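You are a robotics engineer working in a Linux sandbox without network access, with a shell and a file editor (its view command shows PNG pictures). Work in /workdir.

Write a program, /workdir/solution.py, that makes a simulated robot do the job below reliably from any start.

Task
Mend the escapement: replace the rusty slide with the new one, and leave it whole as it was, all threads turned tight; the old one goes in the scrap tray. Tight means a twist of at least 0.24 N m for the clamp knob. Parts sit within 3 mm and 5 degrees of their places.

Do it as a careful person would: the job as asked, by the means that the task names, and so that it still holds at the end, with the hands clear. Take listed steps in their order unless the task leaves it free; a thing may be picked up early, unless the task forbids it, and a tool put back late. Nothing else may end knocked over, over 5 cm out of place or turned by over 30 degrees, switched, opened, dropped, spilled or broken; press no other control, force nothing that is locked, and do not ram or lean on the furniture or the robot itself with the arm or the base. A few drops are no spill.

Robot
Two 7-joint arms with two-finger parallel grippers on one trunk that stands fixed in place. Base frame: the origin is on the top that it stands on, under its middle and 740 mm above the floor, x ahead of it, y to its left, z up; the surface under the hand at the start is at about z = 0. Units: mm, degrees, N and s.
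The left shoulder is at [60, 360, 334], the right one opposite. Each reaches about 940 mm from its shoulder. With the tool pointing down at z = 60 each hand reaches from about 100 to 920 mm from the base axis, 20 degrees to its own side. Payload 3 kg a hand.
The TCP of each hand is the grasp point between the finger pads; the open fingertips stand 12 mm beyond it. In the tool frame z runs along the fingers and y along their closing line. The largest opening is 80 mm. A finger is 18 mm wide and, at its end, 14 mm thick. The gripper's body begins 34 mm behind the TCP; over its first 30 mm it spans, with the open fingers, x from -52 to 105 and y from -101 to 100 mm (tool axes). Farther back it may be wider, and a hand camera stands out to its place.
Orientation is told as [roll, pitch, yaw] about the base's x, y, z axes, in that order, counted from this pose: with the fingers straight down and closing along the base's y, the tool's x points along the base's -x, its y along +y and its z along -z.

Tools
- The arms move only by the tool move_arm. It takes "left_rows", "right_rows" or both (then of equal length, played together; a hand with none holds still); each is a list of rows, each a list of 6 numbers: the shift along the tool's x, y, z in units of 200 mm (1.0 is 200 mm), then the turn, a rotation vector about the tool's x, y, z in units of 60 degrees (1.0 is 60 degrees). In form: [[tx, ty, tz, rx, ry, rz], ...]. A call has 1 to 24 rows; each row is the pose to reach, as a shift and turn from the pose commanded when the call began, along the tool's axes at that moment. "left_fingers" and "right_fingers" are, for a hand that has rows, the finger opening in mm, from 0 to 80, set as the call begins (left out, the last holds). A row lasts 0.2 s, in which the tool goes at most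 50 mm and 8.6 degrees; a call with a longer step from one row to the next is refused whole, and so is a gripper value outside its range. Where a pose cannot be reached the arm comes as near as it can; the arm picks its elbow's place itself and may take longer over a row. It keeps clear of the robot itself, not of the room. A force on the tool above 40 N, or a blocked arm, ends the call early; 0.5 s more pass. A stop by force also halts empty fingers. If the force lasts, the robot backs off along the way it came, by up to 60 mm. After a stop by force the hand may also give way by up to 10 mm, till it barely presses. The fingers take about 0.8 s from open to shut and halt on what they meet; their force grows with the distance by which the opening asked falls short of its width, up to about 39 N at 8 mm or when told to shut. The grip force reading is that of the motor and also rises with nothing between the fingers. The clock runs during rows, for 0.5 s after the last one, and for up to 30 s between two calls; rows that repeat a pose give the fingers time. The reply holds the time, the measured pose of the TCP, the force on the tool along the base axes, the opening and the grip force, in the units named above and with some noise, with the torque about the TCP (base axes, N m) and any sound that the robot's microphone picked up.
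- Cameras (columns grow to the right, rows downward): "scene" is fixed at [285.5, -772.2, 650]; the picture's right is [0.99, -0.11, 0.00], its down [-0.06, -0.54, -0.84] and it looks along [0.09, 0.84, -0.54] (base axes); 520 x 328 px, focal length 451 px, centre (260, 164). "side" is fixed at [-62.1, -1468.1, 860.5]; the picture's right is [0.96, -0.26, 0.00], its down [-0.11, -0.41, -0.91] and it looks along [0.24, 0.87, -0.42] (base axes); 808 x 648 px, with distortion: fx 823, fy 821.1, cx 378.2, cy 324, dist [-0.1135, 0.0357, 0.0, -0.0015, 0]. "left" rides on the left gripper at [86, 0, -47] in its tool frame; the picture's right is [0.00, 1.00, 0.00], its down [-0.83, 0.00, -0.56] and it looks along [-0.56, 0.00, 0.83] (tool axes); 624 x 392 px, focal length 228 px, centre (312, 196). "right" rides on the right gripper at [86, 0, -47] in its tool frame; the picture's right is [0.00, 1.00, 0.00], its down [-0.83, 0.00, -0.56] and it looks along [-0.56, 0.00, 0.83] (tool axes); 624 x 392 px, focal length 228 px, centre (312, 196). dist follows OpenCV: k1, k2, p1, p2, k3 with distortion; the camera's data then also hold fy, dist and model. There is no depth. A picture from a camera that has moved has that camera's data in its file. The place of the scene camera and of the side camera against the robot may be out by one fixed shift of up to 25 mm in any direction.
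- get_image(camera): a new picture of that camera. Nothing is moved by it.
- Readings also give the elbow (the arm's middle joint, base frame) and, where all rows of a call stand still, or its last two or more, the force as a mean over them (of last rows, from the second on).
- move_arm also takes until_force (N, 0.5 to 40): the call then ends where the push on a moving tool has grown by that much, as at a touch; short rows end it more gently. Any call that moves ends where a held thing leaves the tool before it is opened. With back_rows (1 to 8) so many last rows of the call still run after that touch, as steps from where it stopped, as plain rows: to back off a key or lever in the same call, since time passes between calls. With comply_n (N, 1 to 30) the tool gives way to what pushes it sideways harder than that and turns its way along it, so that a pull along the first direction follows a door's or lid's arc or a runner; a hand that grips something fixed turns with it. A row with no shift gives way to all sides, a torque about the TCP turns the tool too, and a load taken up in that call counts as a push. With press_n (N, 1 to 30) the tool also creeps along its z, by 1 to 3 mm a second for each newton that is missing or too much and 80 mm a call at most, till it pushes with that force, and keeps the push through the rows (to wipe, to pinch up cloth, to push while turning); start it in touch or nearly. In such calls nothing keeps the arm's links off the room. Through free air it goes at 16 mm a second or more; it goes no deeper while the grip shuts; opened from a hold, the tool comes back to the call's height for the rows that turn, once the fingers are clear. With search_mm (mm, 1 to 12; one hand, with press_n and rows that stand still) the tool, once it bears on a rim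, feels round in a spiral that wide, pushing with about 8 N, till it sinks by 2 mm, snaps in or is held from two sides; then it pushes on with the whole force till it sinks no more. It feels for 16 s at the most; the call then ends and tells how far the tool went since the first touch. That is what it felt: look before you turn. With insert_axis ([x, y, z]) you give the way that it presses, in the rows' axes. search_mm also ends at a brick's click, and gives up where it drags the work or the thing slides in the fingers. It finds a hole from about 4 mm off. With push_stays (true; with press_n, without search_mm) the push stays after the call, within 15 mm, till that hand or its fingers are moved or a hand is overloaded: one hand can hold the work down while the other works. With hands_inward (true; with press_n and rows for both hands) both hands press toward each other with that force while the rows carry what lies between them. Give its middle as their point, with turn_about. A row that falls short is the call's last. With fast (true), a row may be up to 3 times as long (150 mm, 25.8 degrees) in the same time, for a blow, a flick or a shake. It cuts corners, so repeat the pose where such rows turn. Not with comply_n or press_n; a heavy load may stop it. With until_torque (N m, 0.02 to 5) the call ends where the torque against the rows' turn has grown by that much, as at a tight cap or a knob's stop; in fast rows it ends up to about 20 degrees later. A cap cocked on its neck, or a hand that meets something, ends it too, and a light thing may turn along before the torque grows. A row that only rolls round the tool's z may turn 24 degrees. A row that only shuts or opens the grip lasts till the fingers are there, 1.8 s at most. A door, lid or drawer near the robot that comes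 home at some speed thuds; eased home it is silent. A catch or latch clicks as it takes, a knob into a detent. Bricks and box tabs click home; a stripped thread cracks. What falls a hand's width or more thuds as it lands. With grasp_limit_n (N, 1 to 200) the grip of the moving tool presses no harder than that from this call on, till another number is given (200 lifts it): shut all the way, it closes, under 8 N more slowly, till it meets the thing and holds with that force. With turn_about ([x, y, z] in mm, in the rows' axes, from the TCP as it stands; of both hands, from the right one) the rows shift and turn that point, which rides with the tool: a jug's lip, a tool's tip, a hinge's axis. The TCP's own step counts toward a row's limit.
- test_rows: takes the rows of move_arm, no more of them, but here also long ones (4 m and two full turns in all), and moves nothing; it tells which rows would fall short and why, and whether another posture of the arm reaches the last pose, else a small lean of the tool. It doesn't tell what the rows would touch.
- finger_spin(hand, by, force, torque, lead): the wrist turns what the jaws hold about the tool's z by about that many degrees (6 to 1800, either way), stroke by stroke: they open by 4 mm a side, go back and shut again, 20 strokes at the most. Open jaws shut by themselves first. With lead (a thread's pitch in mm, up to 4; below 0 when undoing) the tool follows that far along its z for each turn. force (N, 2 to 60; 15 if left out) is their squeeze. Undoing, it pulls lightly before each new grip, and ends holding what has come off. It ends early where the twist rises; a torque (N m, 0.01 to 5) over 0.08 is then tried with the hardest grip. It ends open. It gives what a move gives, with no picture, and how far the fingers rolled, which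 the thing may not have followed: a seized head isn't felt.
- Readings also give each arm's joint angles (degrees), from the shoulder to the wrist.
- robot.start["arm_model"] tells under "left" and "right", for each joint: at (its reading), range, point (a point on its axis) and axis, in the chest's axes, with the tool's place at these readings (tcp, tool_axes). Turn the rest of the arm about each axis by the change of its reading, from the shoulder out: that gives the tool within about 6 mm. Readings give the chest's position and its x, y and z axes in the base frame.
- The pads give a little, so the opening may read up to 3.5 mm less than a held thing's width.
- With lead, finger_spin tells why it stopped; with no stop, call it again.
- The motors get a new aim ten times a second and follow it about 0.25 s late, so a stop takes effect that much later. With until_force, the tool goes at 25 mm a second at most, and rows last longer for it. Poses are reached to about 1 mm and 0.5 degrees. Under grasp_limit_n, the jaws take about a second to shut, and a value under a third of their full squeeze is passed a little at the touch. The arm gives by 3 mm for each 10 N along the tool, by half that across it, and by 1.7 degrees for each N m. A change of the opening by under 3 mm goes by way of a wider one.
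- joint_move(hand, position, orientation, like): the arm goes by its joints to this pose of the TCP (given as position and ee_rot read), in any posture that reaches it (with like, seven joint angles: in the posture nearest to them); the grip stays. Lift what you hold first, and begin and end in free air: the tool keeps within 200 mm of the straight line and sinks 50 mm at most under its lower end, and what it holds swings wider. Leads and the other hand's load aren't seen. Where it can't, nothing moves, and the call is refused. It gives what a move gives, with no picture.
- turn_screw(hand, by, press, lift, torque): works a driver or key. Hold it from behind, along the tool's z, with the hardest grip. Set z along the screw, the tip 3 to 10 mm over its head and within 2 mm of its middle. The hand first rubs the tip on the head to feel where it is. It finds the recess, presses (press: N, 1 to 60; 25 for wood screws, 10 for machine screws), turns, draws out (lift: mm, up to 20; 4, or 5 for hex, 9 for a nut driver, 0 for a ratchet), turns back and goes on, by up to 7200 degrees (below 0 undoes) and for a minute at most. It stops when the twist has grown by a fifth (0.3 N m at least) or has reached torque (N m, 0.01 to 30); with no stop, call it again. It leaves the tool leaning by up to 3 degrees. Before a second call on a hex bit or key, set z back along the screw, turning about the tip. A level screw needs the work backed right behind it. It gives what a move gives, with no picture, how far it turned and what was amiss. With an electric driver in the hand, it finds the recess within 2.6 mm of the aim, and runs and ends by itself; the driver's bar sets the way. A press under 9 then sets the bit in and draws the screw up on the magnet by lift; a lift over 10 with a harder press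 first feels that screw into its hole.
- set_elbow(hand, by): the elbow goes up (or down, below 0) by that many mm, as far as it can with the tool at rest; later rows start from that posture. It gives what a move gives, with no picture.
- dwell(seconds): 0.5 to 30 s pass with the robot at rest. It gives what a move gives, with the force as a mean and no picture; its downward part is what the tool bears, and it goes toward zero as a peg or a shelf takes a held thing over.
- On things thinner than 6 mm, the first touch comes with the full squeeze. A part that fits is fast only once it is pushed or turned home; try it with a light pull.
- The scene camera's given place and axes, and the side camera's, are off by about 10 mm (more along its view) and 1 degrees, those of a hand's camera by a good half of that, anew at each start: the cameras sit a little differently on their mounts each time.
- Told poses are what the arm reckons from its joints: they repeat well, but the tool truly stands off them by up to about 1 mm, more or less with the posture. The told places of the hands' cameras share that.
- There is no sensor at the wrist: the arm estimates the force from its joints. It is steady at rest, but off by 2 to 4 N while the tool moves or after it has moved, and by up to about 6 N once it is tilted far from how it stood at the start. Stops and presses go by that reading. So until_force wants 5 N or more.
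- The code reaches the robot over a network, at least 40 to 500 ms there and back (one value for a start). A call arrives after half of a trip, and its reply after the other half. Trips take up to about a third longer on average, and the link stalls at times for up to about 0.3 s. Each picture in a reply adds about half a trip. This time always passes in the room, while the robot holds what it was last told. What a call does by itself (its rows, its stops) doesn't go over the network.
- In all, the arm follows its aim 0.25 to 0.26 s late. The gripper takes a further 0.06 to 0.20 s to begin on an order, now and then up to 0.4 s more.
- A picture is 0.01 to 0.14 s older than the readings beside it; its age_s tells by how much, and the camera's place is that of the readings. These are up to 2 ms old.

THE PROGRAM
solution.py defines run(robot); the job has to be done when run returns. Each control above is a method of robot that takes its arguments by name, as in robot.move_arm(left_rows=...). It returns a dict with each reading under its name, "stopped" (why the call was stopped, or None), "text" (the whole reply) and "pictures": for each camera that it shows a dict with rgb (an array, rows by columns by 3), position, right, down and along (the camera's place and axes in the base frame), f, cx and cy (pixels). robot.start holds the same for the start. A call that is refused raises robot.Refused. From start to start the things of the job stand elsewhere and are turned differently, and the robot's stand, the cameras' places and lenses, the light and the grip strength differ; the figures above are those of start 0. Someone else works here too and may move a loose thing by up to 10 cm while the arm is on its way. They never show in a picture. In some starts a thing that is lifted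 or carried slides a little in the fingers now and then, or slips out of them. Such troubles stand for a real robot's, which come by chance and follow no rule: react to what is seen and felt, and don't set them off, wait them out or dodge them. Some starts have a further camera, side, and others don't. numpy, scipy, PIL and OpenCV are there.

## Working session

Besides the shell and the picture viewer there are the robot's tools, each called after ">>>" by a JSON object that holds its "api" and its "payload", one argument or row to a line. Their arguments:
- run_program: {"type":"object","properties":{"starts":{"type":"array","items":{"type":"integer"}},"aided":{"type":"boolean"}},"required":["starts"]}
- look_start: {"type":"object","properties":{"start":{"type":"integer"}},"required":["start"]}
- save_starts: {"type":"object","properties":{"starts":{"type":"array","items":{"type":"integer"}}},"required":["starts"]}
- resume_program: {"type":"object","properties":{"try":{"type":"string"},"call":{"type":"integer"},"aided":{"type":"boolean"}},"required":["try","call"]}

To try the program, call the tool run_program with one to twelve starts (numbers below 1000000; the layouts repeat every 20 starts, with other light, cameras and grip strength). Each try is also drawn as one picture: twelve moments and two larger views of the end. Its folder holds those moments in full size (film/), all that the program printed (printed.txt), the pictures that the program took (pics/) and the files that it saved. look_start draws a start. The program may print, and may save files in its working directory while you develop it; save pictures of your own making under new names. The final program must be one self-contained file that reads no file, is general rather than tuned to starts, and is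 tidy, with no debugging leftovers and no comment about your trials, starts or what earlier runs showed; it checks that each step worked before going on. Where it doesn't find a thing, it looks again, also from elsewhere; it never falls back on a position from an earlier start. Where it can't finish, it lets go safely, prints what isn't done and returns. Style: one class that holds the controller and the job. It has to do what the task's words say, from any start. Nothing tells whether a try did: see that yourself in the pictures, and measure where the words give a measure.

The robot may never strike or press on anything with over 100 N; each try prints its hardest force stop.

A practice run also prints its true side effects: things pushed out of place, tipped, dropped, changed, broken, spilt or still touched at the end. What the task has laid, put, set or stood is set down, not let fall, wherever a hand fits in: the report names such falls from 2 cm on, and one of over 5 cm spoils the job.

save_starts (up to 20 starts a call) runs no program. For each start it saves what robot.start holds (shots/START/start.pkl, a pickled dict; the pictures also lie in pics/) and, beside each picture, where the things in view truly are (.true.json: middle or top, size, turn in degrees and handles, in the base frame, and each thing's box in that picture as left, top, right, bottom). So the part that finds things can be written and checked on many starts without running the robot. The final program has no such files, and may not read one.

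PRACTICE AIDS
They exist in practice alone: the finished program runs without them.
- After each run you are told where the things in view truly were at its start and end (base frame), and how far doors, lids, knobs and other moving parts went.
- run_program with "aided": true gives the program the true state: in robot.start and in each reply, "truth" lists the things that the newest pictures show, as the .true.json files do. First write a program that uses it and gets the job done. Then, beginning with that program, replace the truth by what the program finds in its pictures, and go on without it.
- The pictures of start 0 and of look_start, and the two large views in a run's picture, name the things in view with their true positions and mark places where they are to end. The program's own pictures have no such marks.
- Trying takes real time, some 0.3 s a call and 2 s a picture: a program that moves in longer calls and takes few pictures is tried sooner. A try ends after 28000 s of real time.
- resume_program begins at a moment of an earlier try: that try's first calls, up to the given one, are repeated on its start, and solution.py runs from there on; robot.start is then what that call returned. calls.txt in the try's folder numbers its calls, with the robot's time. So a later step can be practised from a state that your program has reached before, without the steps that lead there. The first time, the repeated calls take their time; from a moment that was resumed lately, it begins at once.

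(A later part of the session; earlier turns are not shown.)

```bash
cd /workdir && wc -l dev/job.py && grep -v -e truth -e ' fit ' runs/013_start0/log.txt | cut -c1-215 | awk 'NR<62 || NR>150' | head -230
```

```text
893 dev/job.py
    0 > run 
    0  > survey 
    0   > overview right 320 -160 
    0    > travel left <350.0 500.0 480.0|0.0 0.0 0.0 v> 
    4     #1 L 17  [350.1, 500.0, 479.4] [0.0, 0.0, 0.0] F [0.3, 0.1, 0.3] Tz 0.05 op 80.0 0.1 j [0, -45, -17, 135, -12, 89, -12]  
    4    > travel right <320.0 -160.0 380.0|0.0 20.0 0.0 v> {'fingers': 80}
    8     #2 R 15 {'right_fingers': 80.0} [320.3, -160.6, 379.9] [-0.3, 20.1, -0.2] F [0.5, -0.7, 0.3] Tz -0.09 op 80.0 0.0 j [13, -31, 15, 139, 16, 90, 22]  
    8   < overview view3
    8   > overview right 320 -70 
    8    > travel right <320.0 -70.0 380.0|0.0 20.0 0.0 v> {'fingers': 80}
   10     #4 R 8 {'right_fingers': 80.0} [319.8, -69.9, 380.0] [0.1, 20.0, -0.1] F [-1.1, -0.1, -0.4] Tz -0.12 op 80.0 0.1 j [16, -22, 22, 131, 20, 87, 32]  
   10   < overview view5
   10   > overview right 320 20 
   10    > travel right <320.0 20.0 380.0|0.0 20.0 0.0 v> {'fingers': 80}
   13     #6 R 8 {'right_fingers': 80.0} [319.6, 20.2, 380.2] [0.1, 20.0, -0.1] F [0.1, -1.6, -0.3] Tz -0.13 op 80.0 0.1 j [18, -11, 29, 120, 20, 84, 42]  
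   13   < overview view7
   13   > find_seat [view5,view3,view7] 
   13    > spot clamp knob [view5,view3,view7] 72.50 [50,50,20,0,0..] 
   13    < spot <239.9 -24.9 69.2|0.0 0.0 150.4>
   13   < find_seat <239.8 -24.8 0.0|0.0 0.0 -90.0>
   13   > calibrate right <239.8 -24.8 0.0|0.0 0.0 -90.0> 
   13    > travel right <239.8 -24.8 190.0|0.0 0.0 -0.0 v> {'fingers': 80}
   17     #8 R 11 {'right_fingers': 80.0} [239.7, -25.1, 189.9] [0.0, -0.1, 0.2] F [0.7, -0.4, 0.4] Tz 0.0 op 80.0 0.1 j [21, -19, 44, 158, 22, 38, 46]  
   17    > travel right <239.8 -24.8 125.0|0.0 0.0 -0.0 v> {'fingers': 80}
   19     #10 R 7 {'right_fingers': 80.0} [239.8, -24.6, 125.4] [0.1, 0.0, 0.2] F [0.2, -2.3, 1.9] Tz -0.03 op 80.0 0.1 j [13, -4, 51, 160, 9, 23, 56]  
   19    > travel right <239.8 -24.8 125.0|0.0 0.0 175.0 v> {'fingers': 80}
   25     #12 R 24 {'right_fingers': 80.0} [239.9, -25.1, 124.9] [0.2, 0.0, 160.5] F [0.7, -2.0, -0.7] Tz 0.05 op 80.0 0.2 j [26, -3, 36, 160, 5, 23, -102]  
   26     #13 R 5 {'right_fingers': 80.0} [239.6, -24.9, 124.9] [0.2, 0.0, 175.1] F [-0.8, -0.9, 1.2] Tz -0.11 op 80.0 0.0 j [28, -3, 35, 160, 5, 23, -117]  
   26    > travel right <239.8 -24.8 125.0|0.0 0.0 90.0 v> {'fingers': 80}
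   31     #15 R 17 {'right_fingers': 80.0} [240.3, -24.6, 124.9] [0.0, 0.1, 90.1] F [1.0, -1.9, 0.2] Tz -0.09 op 80.0 0.0 j [23, -4, 40, 160, 6, 23, -32]  
   31   < calib [ 1.11 -2.98 -5.41 -0.84  0.45  0.31] <240.3 -20.3 0.0|0.0 0.0 -89.8>
   31   > map_leaflet [view5,view3,view7] 
   31    > textured_points [view5,view3,view7] 
   31    < textured_points arr(28061, 3)
   31   < leaflet [[411.0, -50.0, 7.0], [477.0, 430.0, 270.0]]
   31   > spot scrap tray [view5] 
   31   < spot <211.0 260.8 0.0|0.0 0.0 90.5>
   31   > spot new slide [view5] 
   31   < spot <242.6 -174.3 0.0|0.0 0.0 4.5>
   31   > calibrate left <240.3 -20.3 0.0|0.0 0.0 -89.8> 
   31    > travel right <430.0 -520.0 380.0|0.0 0.0 0.0 v> 
   38     #17 R 24  [428.7, -521.4, 378.7] [0.0, -0.1, 0.0] F [1.8, 0.6, 0.2] Tz 0.0 op 80.0 0.0 j [-20, -28, -3, 140, -2, 68, -22]  
   38    > travel left <240.3 -20.3 190.0|0.0 0.0 0.2 v> {'fingers': 80}
   43     #18 L 24 {'left_fingers': 80.0} [240.3, -20.3, 190.2] [0.0, 0.0, 0.0] F [0.0, 0.8, 1.2] Tz 0.07 op 80.0 0.1 j [17, -12, 49, 151, 14, 37, 54]  
   44     #19 L 1 {'left_fingers': 80.0} [240.4, -20.2, 190.1] [0.0, 0.0, 0.0] F [0.1, 0.7, 1.0] Tz 0.08 op 80.0 0.0 j [17, -12, 49, 151, 14, 37, 54]  
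   44    > travel left <240.3 -20.3 125.0|0.0 0.0 0.2 v> {'fingers': 80}
   46     #21 L 7 {'left_fingers': 80.0} [240.4, -19.7, 124.9] [0.0, 0.0, 0.5] F [-0.1, 0.0, 1.0] Tz 0.15 op 80.0 0.1 j [12, 4, 51, 153, -8, 25, 71]  
   46    > travel left <240.3 -20.3 125.0|0.0 0.0 -174.8 v> {'fingers': 80}
   52     #23 L 24 {'left_fingers': 80.0} [240.4, -20.6, 124.8] [0.0, 0.3, -160.5] F [1.1, 1.2, 0.0] Tz -0.06 op 80.0 0.0 j [-11, 10, 72, 152, -23, 27, -80]  
   54     #24 L 5 {'left_fingers': 80.0} [240.2, -20.2, 124.6] [0.3, -0.2, -174.9] F [0.5, 0.1, 0.9] Tz 0.14 op 80.0 0.1 j [-14, 12, 74, 152, -26, 27, -92]  
   54    > travel left <240.3 -20.3 125.0|0.0 0.0 -89.8 v> {'fingers': 80}
   58     #26 L 17 {'left_fingers': 80.0} [240.6, -19.9, 124.6] [0.0, 0.0, -89.6] F [0.0, 0.2, 1.0] Tz 0.19 op 80.0 0.1 j [-4, 7, 66, 152, -15, 26, -14]  
   58   < calib [ 3.72  1.58 -4.62 -0.27  0.41  0.27] <239.6 -20.4 0.0|0.0 0.0 -90.0>
   58  > take_off_knob 
   58   > travel left <239.6 -20.4 125.0|0.0 0.0 -90.0 v> {'fingers': np.float64(58.0)}
   61    #28 L 6 {'left_fingers': 58.0} [239.3, -20.2, 125.4] [0.0, 0.0, -89.6] F [0.3, -0.2, 1.0] Tz 0.06 op 58.0 0.0 j [-4, 7, 66, 152, -14, 26, -15]  
   61   > see_knob 
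   61   < see_knob <239.4 -19.5 73.2|0.0 0.0 -89.3>
   63   #30 L 7  [239.8, -20.4, 125.5] [0.0, 0.0, 150.5] F [0.9, -0.9, 0.9] Tz -0.04 op 58.0 0.1 j [-22, 27, 80, 149, -49, 36, -111]  
   63   > feel left <239.6 -20.4 95.2|0.0 0.0 150.7 v> {'force': 10}
   66    #31 L 9 {'until_force': 10} [239.7, -20.9, 95.3] [0.0, 0.0, 150.7] F [1.1, 0.3, 1.1] Tz 0.1 op 58.0 0.1 j [-13, 28, 69, 148, -54, 33, -107]  
  139    #78 L 1 {'grasp_limit_n': 200.0, 'left_fingers': 58.0} [242.3, -21.4, 99.3] [0.0, -0.2, -29.0] F [0.3, 0.4, 1.3] Tz -0.04 op 57.7 0.0 j [26, 9, 36, 152, -15, 21, 46]  
  141   #79 L 8  [240.2, -20.3, 99.7] [0.1, 0.1, 150.6] F [0.7, 0.1, 0.5] Tz 0.0 op 57.7 0.0 j [-8, 21, 65, 150, -44, 28, -114]  
  142   #80 L 2  [238.7, -20.1, 99.7] [0.1, 0.1, 150.7] F [0.9, 0.8, 0.8] Tz -0.03 op 57.7 0.1 j [-8, 21, 65, 150, -44, 28, -114]  
  142   > close_on left clamp knob 
  144    #81 L 1 {'grasp_limit_n': 200.0, 'left_fingers': 0.0} [239.1, -19.6, 99.5] [0.0, 0.1, 150.8] F [3.6, 0.8, 0.5] Tz 0.02 op 34.7 38.8 j [-8, 21, 65, 150, -44, 28, -113]  
  146   #82 L 8  [240.8, -20.7, 100.1] [0.0, -0.1, -29.3] F [9.5, 0.0, 0.6] Tz 0.03 op 34.7 39.1 j [27, 9, 35, 152, -14, 21, 46]  
  146   > knob_is_free 
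  146    > feel left <239.8 -20.3 114.2|-0.0 -0.1 -29.3 v> {'force': 8}
  147     #83 L 4 {'until_force': 8} [240.8, -20.7, 100.1] [0.0, -0.1, -29.3] F [2.9, 0.3, 0.8] Tz -0.04 op 34.7 39.2 j [27, 9, 35, 152, -14, 21, 46] STOP stopped in row 2 (left hand): the force on the tool changed 
  147    < feel True
  148    #84 L 1  [240.8, -20.7, 100.1] [0.0, -0.2, -29.2] F [9.3, -5.1, 0.4] Tz -0.05 op 34.7 39.1 j [27, 9, 35, 152, -14, 21, 46]  
  148   < knob_is_free False
  148   > let_go 
  150    #85 L 1 {'grasp_limit_n': 200.0, 'left_fingers': 58.0} [240.8, -20.7, 100.1] [0.0, -0.1, -29.3] F [-0.7, 0.7, 1.0] Tz -0.1 op 57.7 0.0 j [27, 9, 35, 152, -14, 21, 46]  
  152   #86 L 8  [237.1, -19.6, 100.2] [-0.3, 0.0, 150.3] F [0.0, 0.4, -0.1] Tz 0.14 op 57.7 0.0 j [-6, 19, 64, 150, -41, 27, -116]  
  153   #87 L 2  [237.5, -19.7, 100.3] [-0.2, 0.0, 150.9] F [-0.1, 0.6, -0.2] Tz 0.08 op 57.7 0.1 j [-6, 19, 64, 150, -41, 27, -115]  
  153   > close_on left clamp knob 
  154    #88 L 1 {'grasp_limit_n': 200.0, 'left_fingers': 0.0} [238.5, -19.2, 100.3] [0.2, -0.3, 150.9] F [1.0, 1.2, 0.8] Tz 0.04 op 34.7 39.1 j [-7, 19, 64, 150, -40, 27, -116]  
  156   #89 L 8  [241.7, -21.0, 100.9] [0.2, -0.4, -28.8] F [9.7, -2.9, 1.0] Tz -0.07 op 34.7 39.0 j [28, 9, 33, 152, -14, 21, 46]  
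  156   > knob_is_free 
  156    > feel left <239.9 -20.2 114.9|0.1 -0.1 -29.0 v> {'force': 8}
  158     #90 L 5 {'until_force': 8} [241.8, -21.0, 100.9] [0.1, -0.4, -28.6] F [-0.2, 0.6, 0.8] Tz -0.01 op 34.7 39.0 j [28, 9, 34, 152, -14, 21, 46] STOP stopped in row 2 (left hand): the force on the tool changed
  158    < feel True
  158    #91 L 1  [241.7, -21.0, 100.9] [0.1, -0.5, -29.1] F [5.2, -4.8, 1.0] Tz 0.07 op 34.7 39.6 j [28, 9, 34, 152, -14, 21, 46]  
  158   < knob_is_free False
  158   > let_go 
  160    #92 L 1 {'grasp_limit_n': 200.0, 'left_fingers': 58.0} [241.8, -21.1, 100.8] [0.1, -0.4, -29.2] F [-0.1, 0.4, 1.2] Tz -0.11 op 57.7 0.2 j [28, 9, 34, 152, -14, 21, 46]  
  162   #93 L 8  [239.4, -20.6, 100.9] [0.0, 0.2, 150.0] F [0.2, 0.4, 0.4] Tz -0.02 op 57.7 0.0 j [-7, 20, 65, 150, -42, 28, -115]  
  164   #94 L 2  [238.6, -20.2, 100.9] [0.1, -0.1, 150.9] F [0.4, 0.7, 0.6] Tz -0.11 op 57.7 0.1 j [-8, 20, 65, 150, -41, 28, -115]  
  164   > close_on left clamp knob 
  165    #95 L 1 {'grasp_limit_n': 200.0, 'left_fingers': 0.0} [239.0, -19.7, 100.8] [0.0, -0.1, 151.0] F [1.8, 3.0, 0.6] Tz -0.03 op 34.7 38.7 j [-8, 20, 65, 150, -41, 28, -115]  
  167   #96 L 8  [240.9, -20.5, 101.5] [-0.1, -0.1, -28.5] F [5.5, -4.8, 0.6] Tz 0.0 op 34.7 38.5 j [27, 8, 35, 152, -13, 21, 46]  
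  167   > knob_is_free 
  167    > feel left <239.8 -20.2 115.5|-0.1 -0.0 -28.9 v> {'force': 8}
  168     #97 L 4 {'until_force': 8} [240.9, -20.6, 101.5] [-0.1, 0.0, -28.4] F [2.8, -0.9, 0.8] Tz 0.01 op 34.7 38.6 j [27, 8, 35, 152, -13, 21, 46] STOP stopped in row 3 (left hand): the force on the tool changed 
  168    < feel True
  169    #98 L 1  [240.9, -20.6, 101.5] [-0.1, -0.1, -28.9] F [8.6, -6.3, 0.6] Tz -0.01 op 34.7 38.9 j [27, 8, 35, 152, -13, 21, 45]  
  169   < knob_is_free False
  169   > let_go 
  170    #99 L 1 {'grasp_limit_n': 200.0, 'left_fingers': 58.0} [240.9, -20.6, 101.5] [-0.1, 0.0, -28.6] F [-0.6, 0.1, 0.5] Tz 0.09 op 57.7 0.2 j [27, 9, 35, 152, -13, 21, 46]  
  173   #100 L 8  [237.8, -19.9, 101.4] [-0.1, -0.3, 150.1] F [-0.4, 0.2, 0.3] Tz -0.09 op 57.7 0.1 j [-8, 20, 66, 150, -41, 28, -116]  
  174   #101 L 2  [237.7, -19.9, 101.4] [-0.2, -0.3, 150.5] F [-0.4, 0.1, 0.7] Tz 0.01 op 57.7 0.1 j [-8, 20, 65, 150, -41, 28, -116]  
  174   > close_on left clamp knob 
  175    #102 L 1 {'grasp_limit_n': 200.0, 'left_fingers': 0.0} [238.2, -19.1, 101.5] [-0.2, -0.3, 150.5] F [1.2, 2.3, 1.2] Tz -0.04 op 34.7 38.7 j [-8, 20, 65, 150, -41, 28, -116]  
  177   #103 L 8  [241.8, -21.2, 102.1] [-0.1, -0.4, -29.0] F [12.3, -4.8, 0.6] Tz 0.02 op 34.7 38.8 j [27, 8, 35, 152, -14, 21, 46]  
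  177   > knob_is_free 
  177    > feel left <239.9 -20.3 116.1|0.0 -0.0 -29.3 v> {'force': 8}
  178     #104 L 4 {'until_force': 8} [241.8, -21.2, 102.1] [-0.1, -0.4, -28.9] F [0.2, -0.3, 0.7] Tz 0.03 op 34.7 39.1 j [27, 8, 35, 152, -14, 21, 46] STOP stopped in row 2 (left hand): the force on the tool change
  178    < feel True
  179    #105 L 1  [241.8, -21.2, 102.0] [-0.1, -0.1, -29.4] F [5.3, -4.2, 1.0] Tz 0.14 op 34.7 39.4 j [27, 9, 35, 152, -14, 21, 45]  
  179   < knob_is_free False
  179   > let_go 
  181    #106 L 1 {'grasp_limit_n': 200.0, 'left_fingers': 58.0} [241.9, -21.3, 102.0] [-0.1, -0.1, -29.4] F [-0.1, -0.4, 0.9] Tz 0.09 op 57.7 0.0 j [27, 9, 35, 152, -14, 21, 45]  
  183   #107 L 8  [239.6, -20.5, 102.0] [-0.1, 0.0, 150.1] F [0.1, 0.1, 1.0] Tz 0.16 op 57.7 0.1 j [-6, 19, 64, 150, -39, 27, -117]  
  184   #108 L 2  [238.7, -19.3, 101.8] [-0.1, -0.1, 150.7] F [0.5, -0.1, 0.6] Tz 0.09 op 57.7 0.1 j [-6, 18, 64, 150, -39, 27, -117]  
  184   > close_on left clamp knob 
  185    #109 L 1 {'grasp_limit_n': 200.0, 'left_fingers': 0.0} [238.9, -19.2, 101.8] [-0.1, -0.1, 150.7] F [0.9, 0.1, 0.9] Tz 0.03 op 34.7 39.8 j [-6, 18, 64, 150, -39, 27, -117]  
  188   #110 L 8  [241.1, -20.6, 102.5] [-0.1, -0.2, -28.6] F [6.4, -3.8, 0.3] Tz 0.21 op 34.7 38.9 j [28, 8, 34, 152, -13, 21, 45]  
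  188   > knob_is_free 
  188    > feel left <239.9 -20.0 116.5|-0.0 -0.0 -29.0 v> {'force': 8}
  189     #111 L 5 {'until_force': 8} [241.1, -20.7, 102.5] [-0.1, -0.2, -28.3] F [4.1, 0.3, 0.4] Tz 0.04 op 34.7 38.6 j [28, 8, 34, 152, -13, 21, 46] STOP stopped in row 2 (left hand): the force on the tool changed
  189    < feel True
  189    #112 L 1  [241.1, -20.7, 102.5] [0.0, -0.1, -29.1] F [12.0, -4.1, 0.5] Tz 0.02 op 34.7 39.2 j [28, 8, 34, 152, -13, 22, 45]  
  189   < knob_is_free False
  189   > let_go 
  191    #113 L 1 {'grasp_limit_n': 200.0, 'left_fingers': 58.0} [241.2, -20.7, 102.4] [-0.1, 0.0, -28.9] F [0.8, 0.8, 0.7] Tz -0.03 op 57.7 0.0 j [28, 8, 34, 152, -13, 22, 45]  
  193   #114 L 8  [237.6, -19.1, 102.7] [0.1, 0.0, 149.8] F [0.2, -0.5, 1.0] Tz 0.11 op 57.7 0.1 j [-7, 18, 65, 151, -39, 27, -118]  
  194   #115 L 2  [237.5, -19.3, 102.7] [-0.4, -0.2, 150.3] F [-0.3, -0.4, 1.1] Tz 0.1 op 57.7 0.0 j [-7, 18, 65, 150, -39, 28, -117]  
  194   > close_on left clamp knob 
  196    #116 L 1 {'grasp_limit_n': 200.0, 'left_fingers': 0.0} [238.1, -19.2, 102.6] [-0.6, -0.2, 150.5] F [3.3, 2.5, 1.5] Tz 0.03 op 34.7 38.8 j [-7, 18, 65, 150, -39, 28, -117]  
  198   #117 L 8  [241.2, -21.0, 104.4] [0.1, -0.1, -29.4] F [8.5, -1.9, 1.1] Tz 0.05 op 34.7 38.8 j [27, 8, 35, 152, -13, 22, 44]  
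  198   > knob_is_free 
  198    > feel left <239.6 -20.2 117.7|0.2 0.0 -29.4 v> {'force': 8}
  200     #118 L 4 {'until_force': 8} [237.6, -19.4, 117.7] [0.2, 0.2, -29.7] F [0.3, -1.1, 0.0] Tz -0.07 op 34.7 39.1 j [26, 5, 38, 153, -7, 24, 40]  
  200    < feel False
  200   < knob_is_free True
  200   > set_aside 
  200    > carry_over [<390.0 -180.0 0.0|0.0 0.0 -45.0>,<420.0 -180.0 0.0|0.0 0.0 -45.0>,<390.0 -180.0 0.0|0.0 0.0 0.0>,<420.0 -180.0 0.0|0.0 0.0 0.0>,<390.0 -180.0 0.0|0.0 0.0 -90.0>..] 
  200     #119 test left every row is in reach
  200     > travel left <390.0 -180.0 67.0|0.0 0.0 -45.0 v> 
  206      #120 L 19  [388.7, -180.1, 65.9] [-0.3, 0.2, -45.0] F [0.6, 0.7, 1.1] Tz -0.08 op 34.7 38.6 j [33, 41, 27, 107, -28, 39, 31]  
  206    < carry_over <390.0 -180.0 0.0|0.0 0.0 -45.0>
  206    > put_down <390.0 -180.0 0.0|0.0 0.0 -45.0> 
  206     > see_hold 
  206     < hold <2.4 -0.6 -23.9|0.1 -5.6 5.5>
  207     #122 L 3  [389.7, -179.4, 31.1] [-0.7, 5.4, -50.4] F [0.1, 0.8, 0.1] Tz 0.09 op 34.7 38.9 j [33, 47, 27, 101, -27, 44, 24]  
  207     > feel left <390.6 -179.4 14.0|-0.6 5.6 -50.5 v> {'force': 7}
  209      #123 L 6 {'until_force': 7} [389.8, -179.6, 22.7] [-0.7, 5.4, -50.4] F [-0.4, 0.8, 0.9] Tz 0.04 op 34.7 38.9 j [33, 48, 27, 101, -28, 44, 24] STOP stopped in row 5 (left hand): the force on the tool chang
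  209     < feel True
  209     > let_go 
  210      #124 L 1 {'grasp_limit_n': 200.0, 'left_fingers': 58.0} [389.8, -179.6, 22.6] [-0.7, 5.4, -50.4] F [-0.5, 0.6, 0.6] Tz 0.01 op 57.7 0.0 j [33, 48, 27, 101, -28, 44, 24]  
  212     #125 L 5  [389.6, -179.6, 89.7] [-0.4, 5.6, -50.8] F [-1.0, -1.1, 1.3] Tz 0.11 op 57.7 0.0 j [31, 41, 30, 102, -24, 49, 22]  
  212  > take_off_cover 
  212   > lift_off left cover plate 
  212    > travel left <239.6 -20.4 110.0|0.0 0.0 -90.0 v> {'fingers': np.float64(64.0)}
  215     #126 L 11 {'left_fingers': 64.0} [240.3, -21.1, 110.8] [0.1, 0.3, -90.0] F [0.0, 0.4, 1.1] Tz 0.2 op 63.7 0.1 j [13, 8, 49, 152, -16, 24, -14]  
  216    #127 L 2  [238.8, -19.6, 97.3] [0.0, 0.3, -89.9] F [1.0, 0.2, 0.8] Tz 0.03 op 63.7 0.0 j [15, 11, 45, 152, -22, 22, -9]  
  216    > feel left <239.6 -20.4 77.0|0.0 0.0 -90.0 v> {'force': 10}
  218     #128 L 6 {'until_force': 10} [239.9, -20.3, 76.9] [-0.1, -0.2, -90.0] F [-0.5, 0.0, 0.9] Tz 0.19 op 63.7 0.1 j [20, 16, 39, 151, -30, 20, -4]  
  218    < feel False
  218    > close_on left cover plate 0 
  220     #130 L 1 {'grasp_limit_n': 200.0, 'left_fingers': 0.0} [239.9, -20.2, 77.0] [-0.1, -0.2, -90.0] F [-0.4, 0.0, 1.1] Tz 0.04 op 41.9 38.9 j [20, 16, 39, 151, -30, 20, -4]  
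  222    #131 L 7 {'until_force': 20} [239.8, -19.6, 109.9] [-0.1, -0.2, -89.9] F [0.2, 0.1, -1.2] Tz -0.16 op 41.9 39.0 j [12, 8, 49, 152, -16, 23, -14]  
  222   > set_aside 
  222    > carry_over [<300.0 -270.0 0.0|0.0 0.0 -89.8>,<270.0 -300.0 0.0|0.0 0.0 -134.8>,<270.0 -300.0 0.0|0.0 0.0 -89.8>,<270.0 -300.0 0.0|0.0 0.0 135.2>,<300.0 -300.0 0.0|0.0 0.0 -89.8>..] 
  222     #132 test left every row is in reach
  222     > travel left <300.0 -270.0 59.0|0.0 0.0 -89.8 v> 
  227      #133 L 21  [299.5, -270.0, 58.7] [0.0, -0.2, -90.0] F [0.5, 1.0, -1.8] Tz 0.14 op 41.9 38.7 j [40, 50, 34, 95, -36, 46, 0]  
  227    < carry_over <300.0 -270.0 0.0|0.0 0.0 -89.8>
  227    > put_down <300.0 -270.0 0.0|0.0 0.0 -89.8> 
  227     > see_hold 
  227     < hold <-0.2 -0.3 -13.9|0.0 -0.4 0.3>
  229     #135 L 3  [300.2, -270.2, 21.9] [0.0, 0.3, -90.0] F [0.5, 0.3, 0.5] Tz 0.09 op 41.9 39.1 j [41, 55, 32, 93, -39, 44, 1]  
  229     > feel left <300.3 -270.3 3.9|-0.0 0.4 -90.1 v> {'force': 7}
  231      #136 L 6 {'until_force': 7} [300.9, -270.6, 14.5] [0.0, 0.1, -90.1] F [-0.3, 0.3, 1.7] Tz -0.03 op 41.9 39.1 j [41, 56, 32, 92, -39, 44, 1] STOP stopped in row 5 (left hand): the force on the tool changed
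  231     < feel True
  231     > let_go 
  232      #137 L 1 {'grasp_limit_n': 200.0, 'left_fingers': 64.0} [300.0, -270.7, 14.2] [0.0, 0.6, -90.1] F [0.6, 0.8, 0.4] Tz 0.09 op 63.8 0.1 j [42, 56, 32, 92, -39, 44, 1]  
  234     #138 L 5  [299.8, -271.3, 90.5] [0.0, 0.6, -90.1] F [-0.3, 0.5, -0.1] Tz -0.12 op 63.8 0.1 j [39, 47, 36, 95, -35, 50, -1]  
  234  > scrap_old_slide 
  234   > lift_off right rusty slide 
  234    > travel left <350.0 500.0 480.0|0.0 0.0 0.0 v> 
  239     #139 L 24  [507.5, 35.7, 480.1] [-0.2, 0.3, -58.4] F [-0.1, 0.0, 0.4] Tz 0.01 op 63.8 0.1 j [4, -2, 32, 98, 1, 83, -23]  
  243     #140 L 17  [351.4, 498.9, 481.1] [0.0, 0.0, -0.3] F [-0.2, 0.5, 1.1] Tz 0.1 op 63.8 0.1 j [-26, -42, 1, 135, 0, 87, -26]  
  243    > travel right <240.3 -20.3 110.0|0.0 0.0 90.2 v> {'fingers': np.float64(46.0)}
  249     #141 R 24 {'right_fingers': 46.0} [239.9, -21.2, 109.7] [0.0, 0.0, 90.2] F [-0.4, -1.6, 1.1] Tz -0.03 op 46.0 0.0 j [18, 1, 43, 159, -2, 20, -27]  
  250    #142 R 3  [240.4, -20.7, 82.9] [0.0, 0.0, 90.2] F [-1.3, -0.9, -0.6] Tz 0.04 op 46.0 0.1 j [20, 8, 37, 158, -18, 16, -15]  
  250    > feel right <240.3 -20.3 64.0|0.0 0.0 90.2 v> {'force': 10}
  252     #143 R 6 {'until_force': 10} [240.6, -20.5, 63.3] [0.0, 0.0, 90.2] F [-0.2, -0.5, 1.5] Tz -0.12 op 46.0 0.0 j [25, 13, 30, 157, -28, 14, -8]  
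  252    < feel False
  252    > close_on right rusty slide 180 
  254     #144 R 1 {'grasp_limit_n': 200.0, 'right_fingers': 0.0} [240.2, -20.7, 63.2] [0.1, 0.0, 90.2] F [-2.7, -0.7, 1.4] Tz -0.16 op 23.7 38.4 j [25, 13, 30, 157, -28, 14, -8]  
  257    #145 R 11 {'until_force': 20} [240.2, -20.3, 117.8] [0.0, 0.0, 90.2] F [-0.5, -1.1, -3.1] Tz -0.13 op 23.7 39.4 j [17, -1, 45, 159, 2, 22, -30]  
  257   > tray_places 
  257   < tray_places [<211.1 245.8 4.0|0.0 0.0 -29.5>,<211.0 260.8 4.0|0.0 0.0 -59.5>,<211.0 260.8 4.0|0.0 0.0 -29.5>,<203.0 260.7 4.0|0.0 0.0 -59.5>,<210.9 275.8 4.0|0.0 0.0 -59.5>..]
  257   > carry_over [<211.1 245.8 4.0|0.0 0.0 -29.5>,<211.0 260.8 4.0|0.0 0.0 -59.5>,<211.0 260.8 4.0|0.0 0.0 -29.5>,<203.0 260.7 4.0|0.0 0.0 -59.5>,<210.9 275.8 4.0|0.0 0.0 -59.5>..] 
  257    #146 test right every row is in reach
  257    > travel right <211.1 245.8 71.0|0.0 0.0 150.5 v> 
  262     #147 R 21  [210.8, 246.0, 71.0] [-0.2, 0.0, 150.2] F [0.5, -1.8, -1.1] Tz -0.06 op 23.7 39.4 j [40, 44, 38, 108, -39, 42, -50]  
  262   < carry_over <211.1 245.8 4.0|0.0 0.0 -29.5>
  262   > put_down <211.1 245.8 4.0|0.0 0.0 -29.5> 
  262    > see_hold 
  262    < hold <1.5 0.1 -21.6|-0.0 0.4 -179.9>
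  264    #149 R 3  [212.7, 245.4, 33.4] [0.0, 0.7, 150.2] F [-1.1, -0.7, -1.6] Tz -0.19 op 23.7 38.9 j [42, 48, 35, 106, -42, 40, -48]  
  264    > feel right <212.3 245.1 15.6|-0.0 0.4 150.4 v> {'force': 7}
  265     #150 R 6 {'until_force': 7} [212.1, 245.3, 26.0] [0.0, 0.7, 150.3] F [0.1, 0.5, -3.0] Tz -0.27 op 23.7 39.8 j [43, 48, 34, 106, -42, 40, -48] STOP stopped in row 5 (right hand): the force on the tool chang
  265    < feel True
  265    > let_go 
  266     #151 R 1 {'grasp_limit_n': 200.0, 'right_fingers': 46.000000000000014} [213.1, 245.1, 25.7] [0.0, 0.7, 150.2] F [-0.2, 0.0, -0.9] Tz -0.16 op 45.8 0.1 j [43, 48, 34, 106, -42, 40, -48]  
  268    #152 R 5  [212.8, 244.9, 94.0] [0.0, 0.7, 150.2] F [0.1, -1.4, 0.4] Tz -0.04 op 45.8 0.1 j [39, 41, 39, 108, -37, 44, -51]  
  268  > fit_new_slide 
  268   > fetch new slide [right,left] 
  268    > pick_up new slide [[right,180],[left,0]] 
  268     > choose_grip new slide [[right,180],[left,0]] 
  268      > travel right <430.0 -520.0 380.0|0.0 0.0 0.0 v> 
  274       #153 R 24  [511.8, -88.4, 377.6] [0.2, 0.3, 82.8] F [-1.1, -1.8, -0.7] Tz -0.23 op 45.8 0.1 j [-1, -6, 31, 118, 3, 68, -54]  
  277       #154 R 14  [432.9, -519.8, 378.4] [0.0, 0.3, 0.2] F [0.8, -0.3, -0.9] Tz -0.11 op 45.8 0.1 j [-33, -27, 8, 139, 4, 68, -27]  
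  277      #155 test left every row is in reach
  277     < choose_grip [left,90]
  277     > travel left <242.6 -174.3 107.0|0.0 0.0 94.5 v> {'fingers': 80}
  283      #156 L 24 {'left_fingers': 80.0} [452.1, 99.1, 480.7] [-0.3, 0.0, -162.4] F [-0.5, 0.1, -0.1] Tz 0.02 op 79.8 0.1 j [23, -16, 9, 114, 2, 82, -131]  
  288      #157 L 24 {'left_fingers': 80.0} [243.0, -174.6, 107.5] [-0.1, 0.2, 94.4] F [-0.4, -0.2, 0.5] Tz 0.03 op 79.8 0.2 j [48, 25, 23, 124, -17, 34, -183]  
  288     > still_there left new slide 
  288     < still_there True
  290     #159 L 4  [239.7, -173.0, 40.0] [-0.1, 0.1, 93.8] F [-0.2, 0.8, 1.9] Tz 0.11 op 79.8 0.1 j [51, 34, 19, 122, -23, 27, -179]  
  290     > still_there left new slide 
  290     < still_there True
  292     #161 L 2  [240.9, -171.9, 37.2] [-0.1, 0.1, 92.9] F [-0.3, 0.4, 1.5] Tz 0.07 op 79.8 0.0 j [50, 34, 19, 122, -24, 27, -180]  
  292     > feel left <241.2 -171.6 22.0|0.0 0.0 93.0 v> {'force': 10}
```

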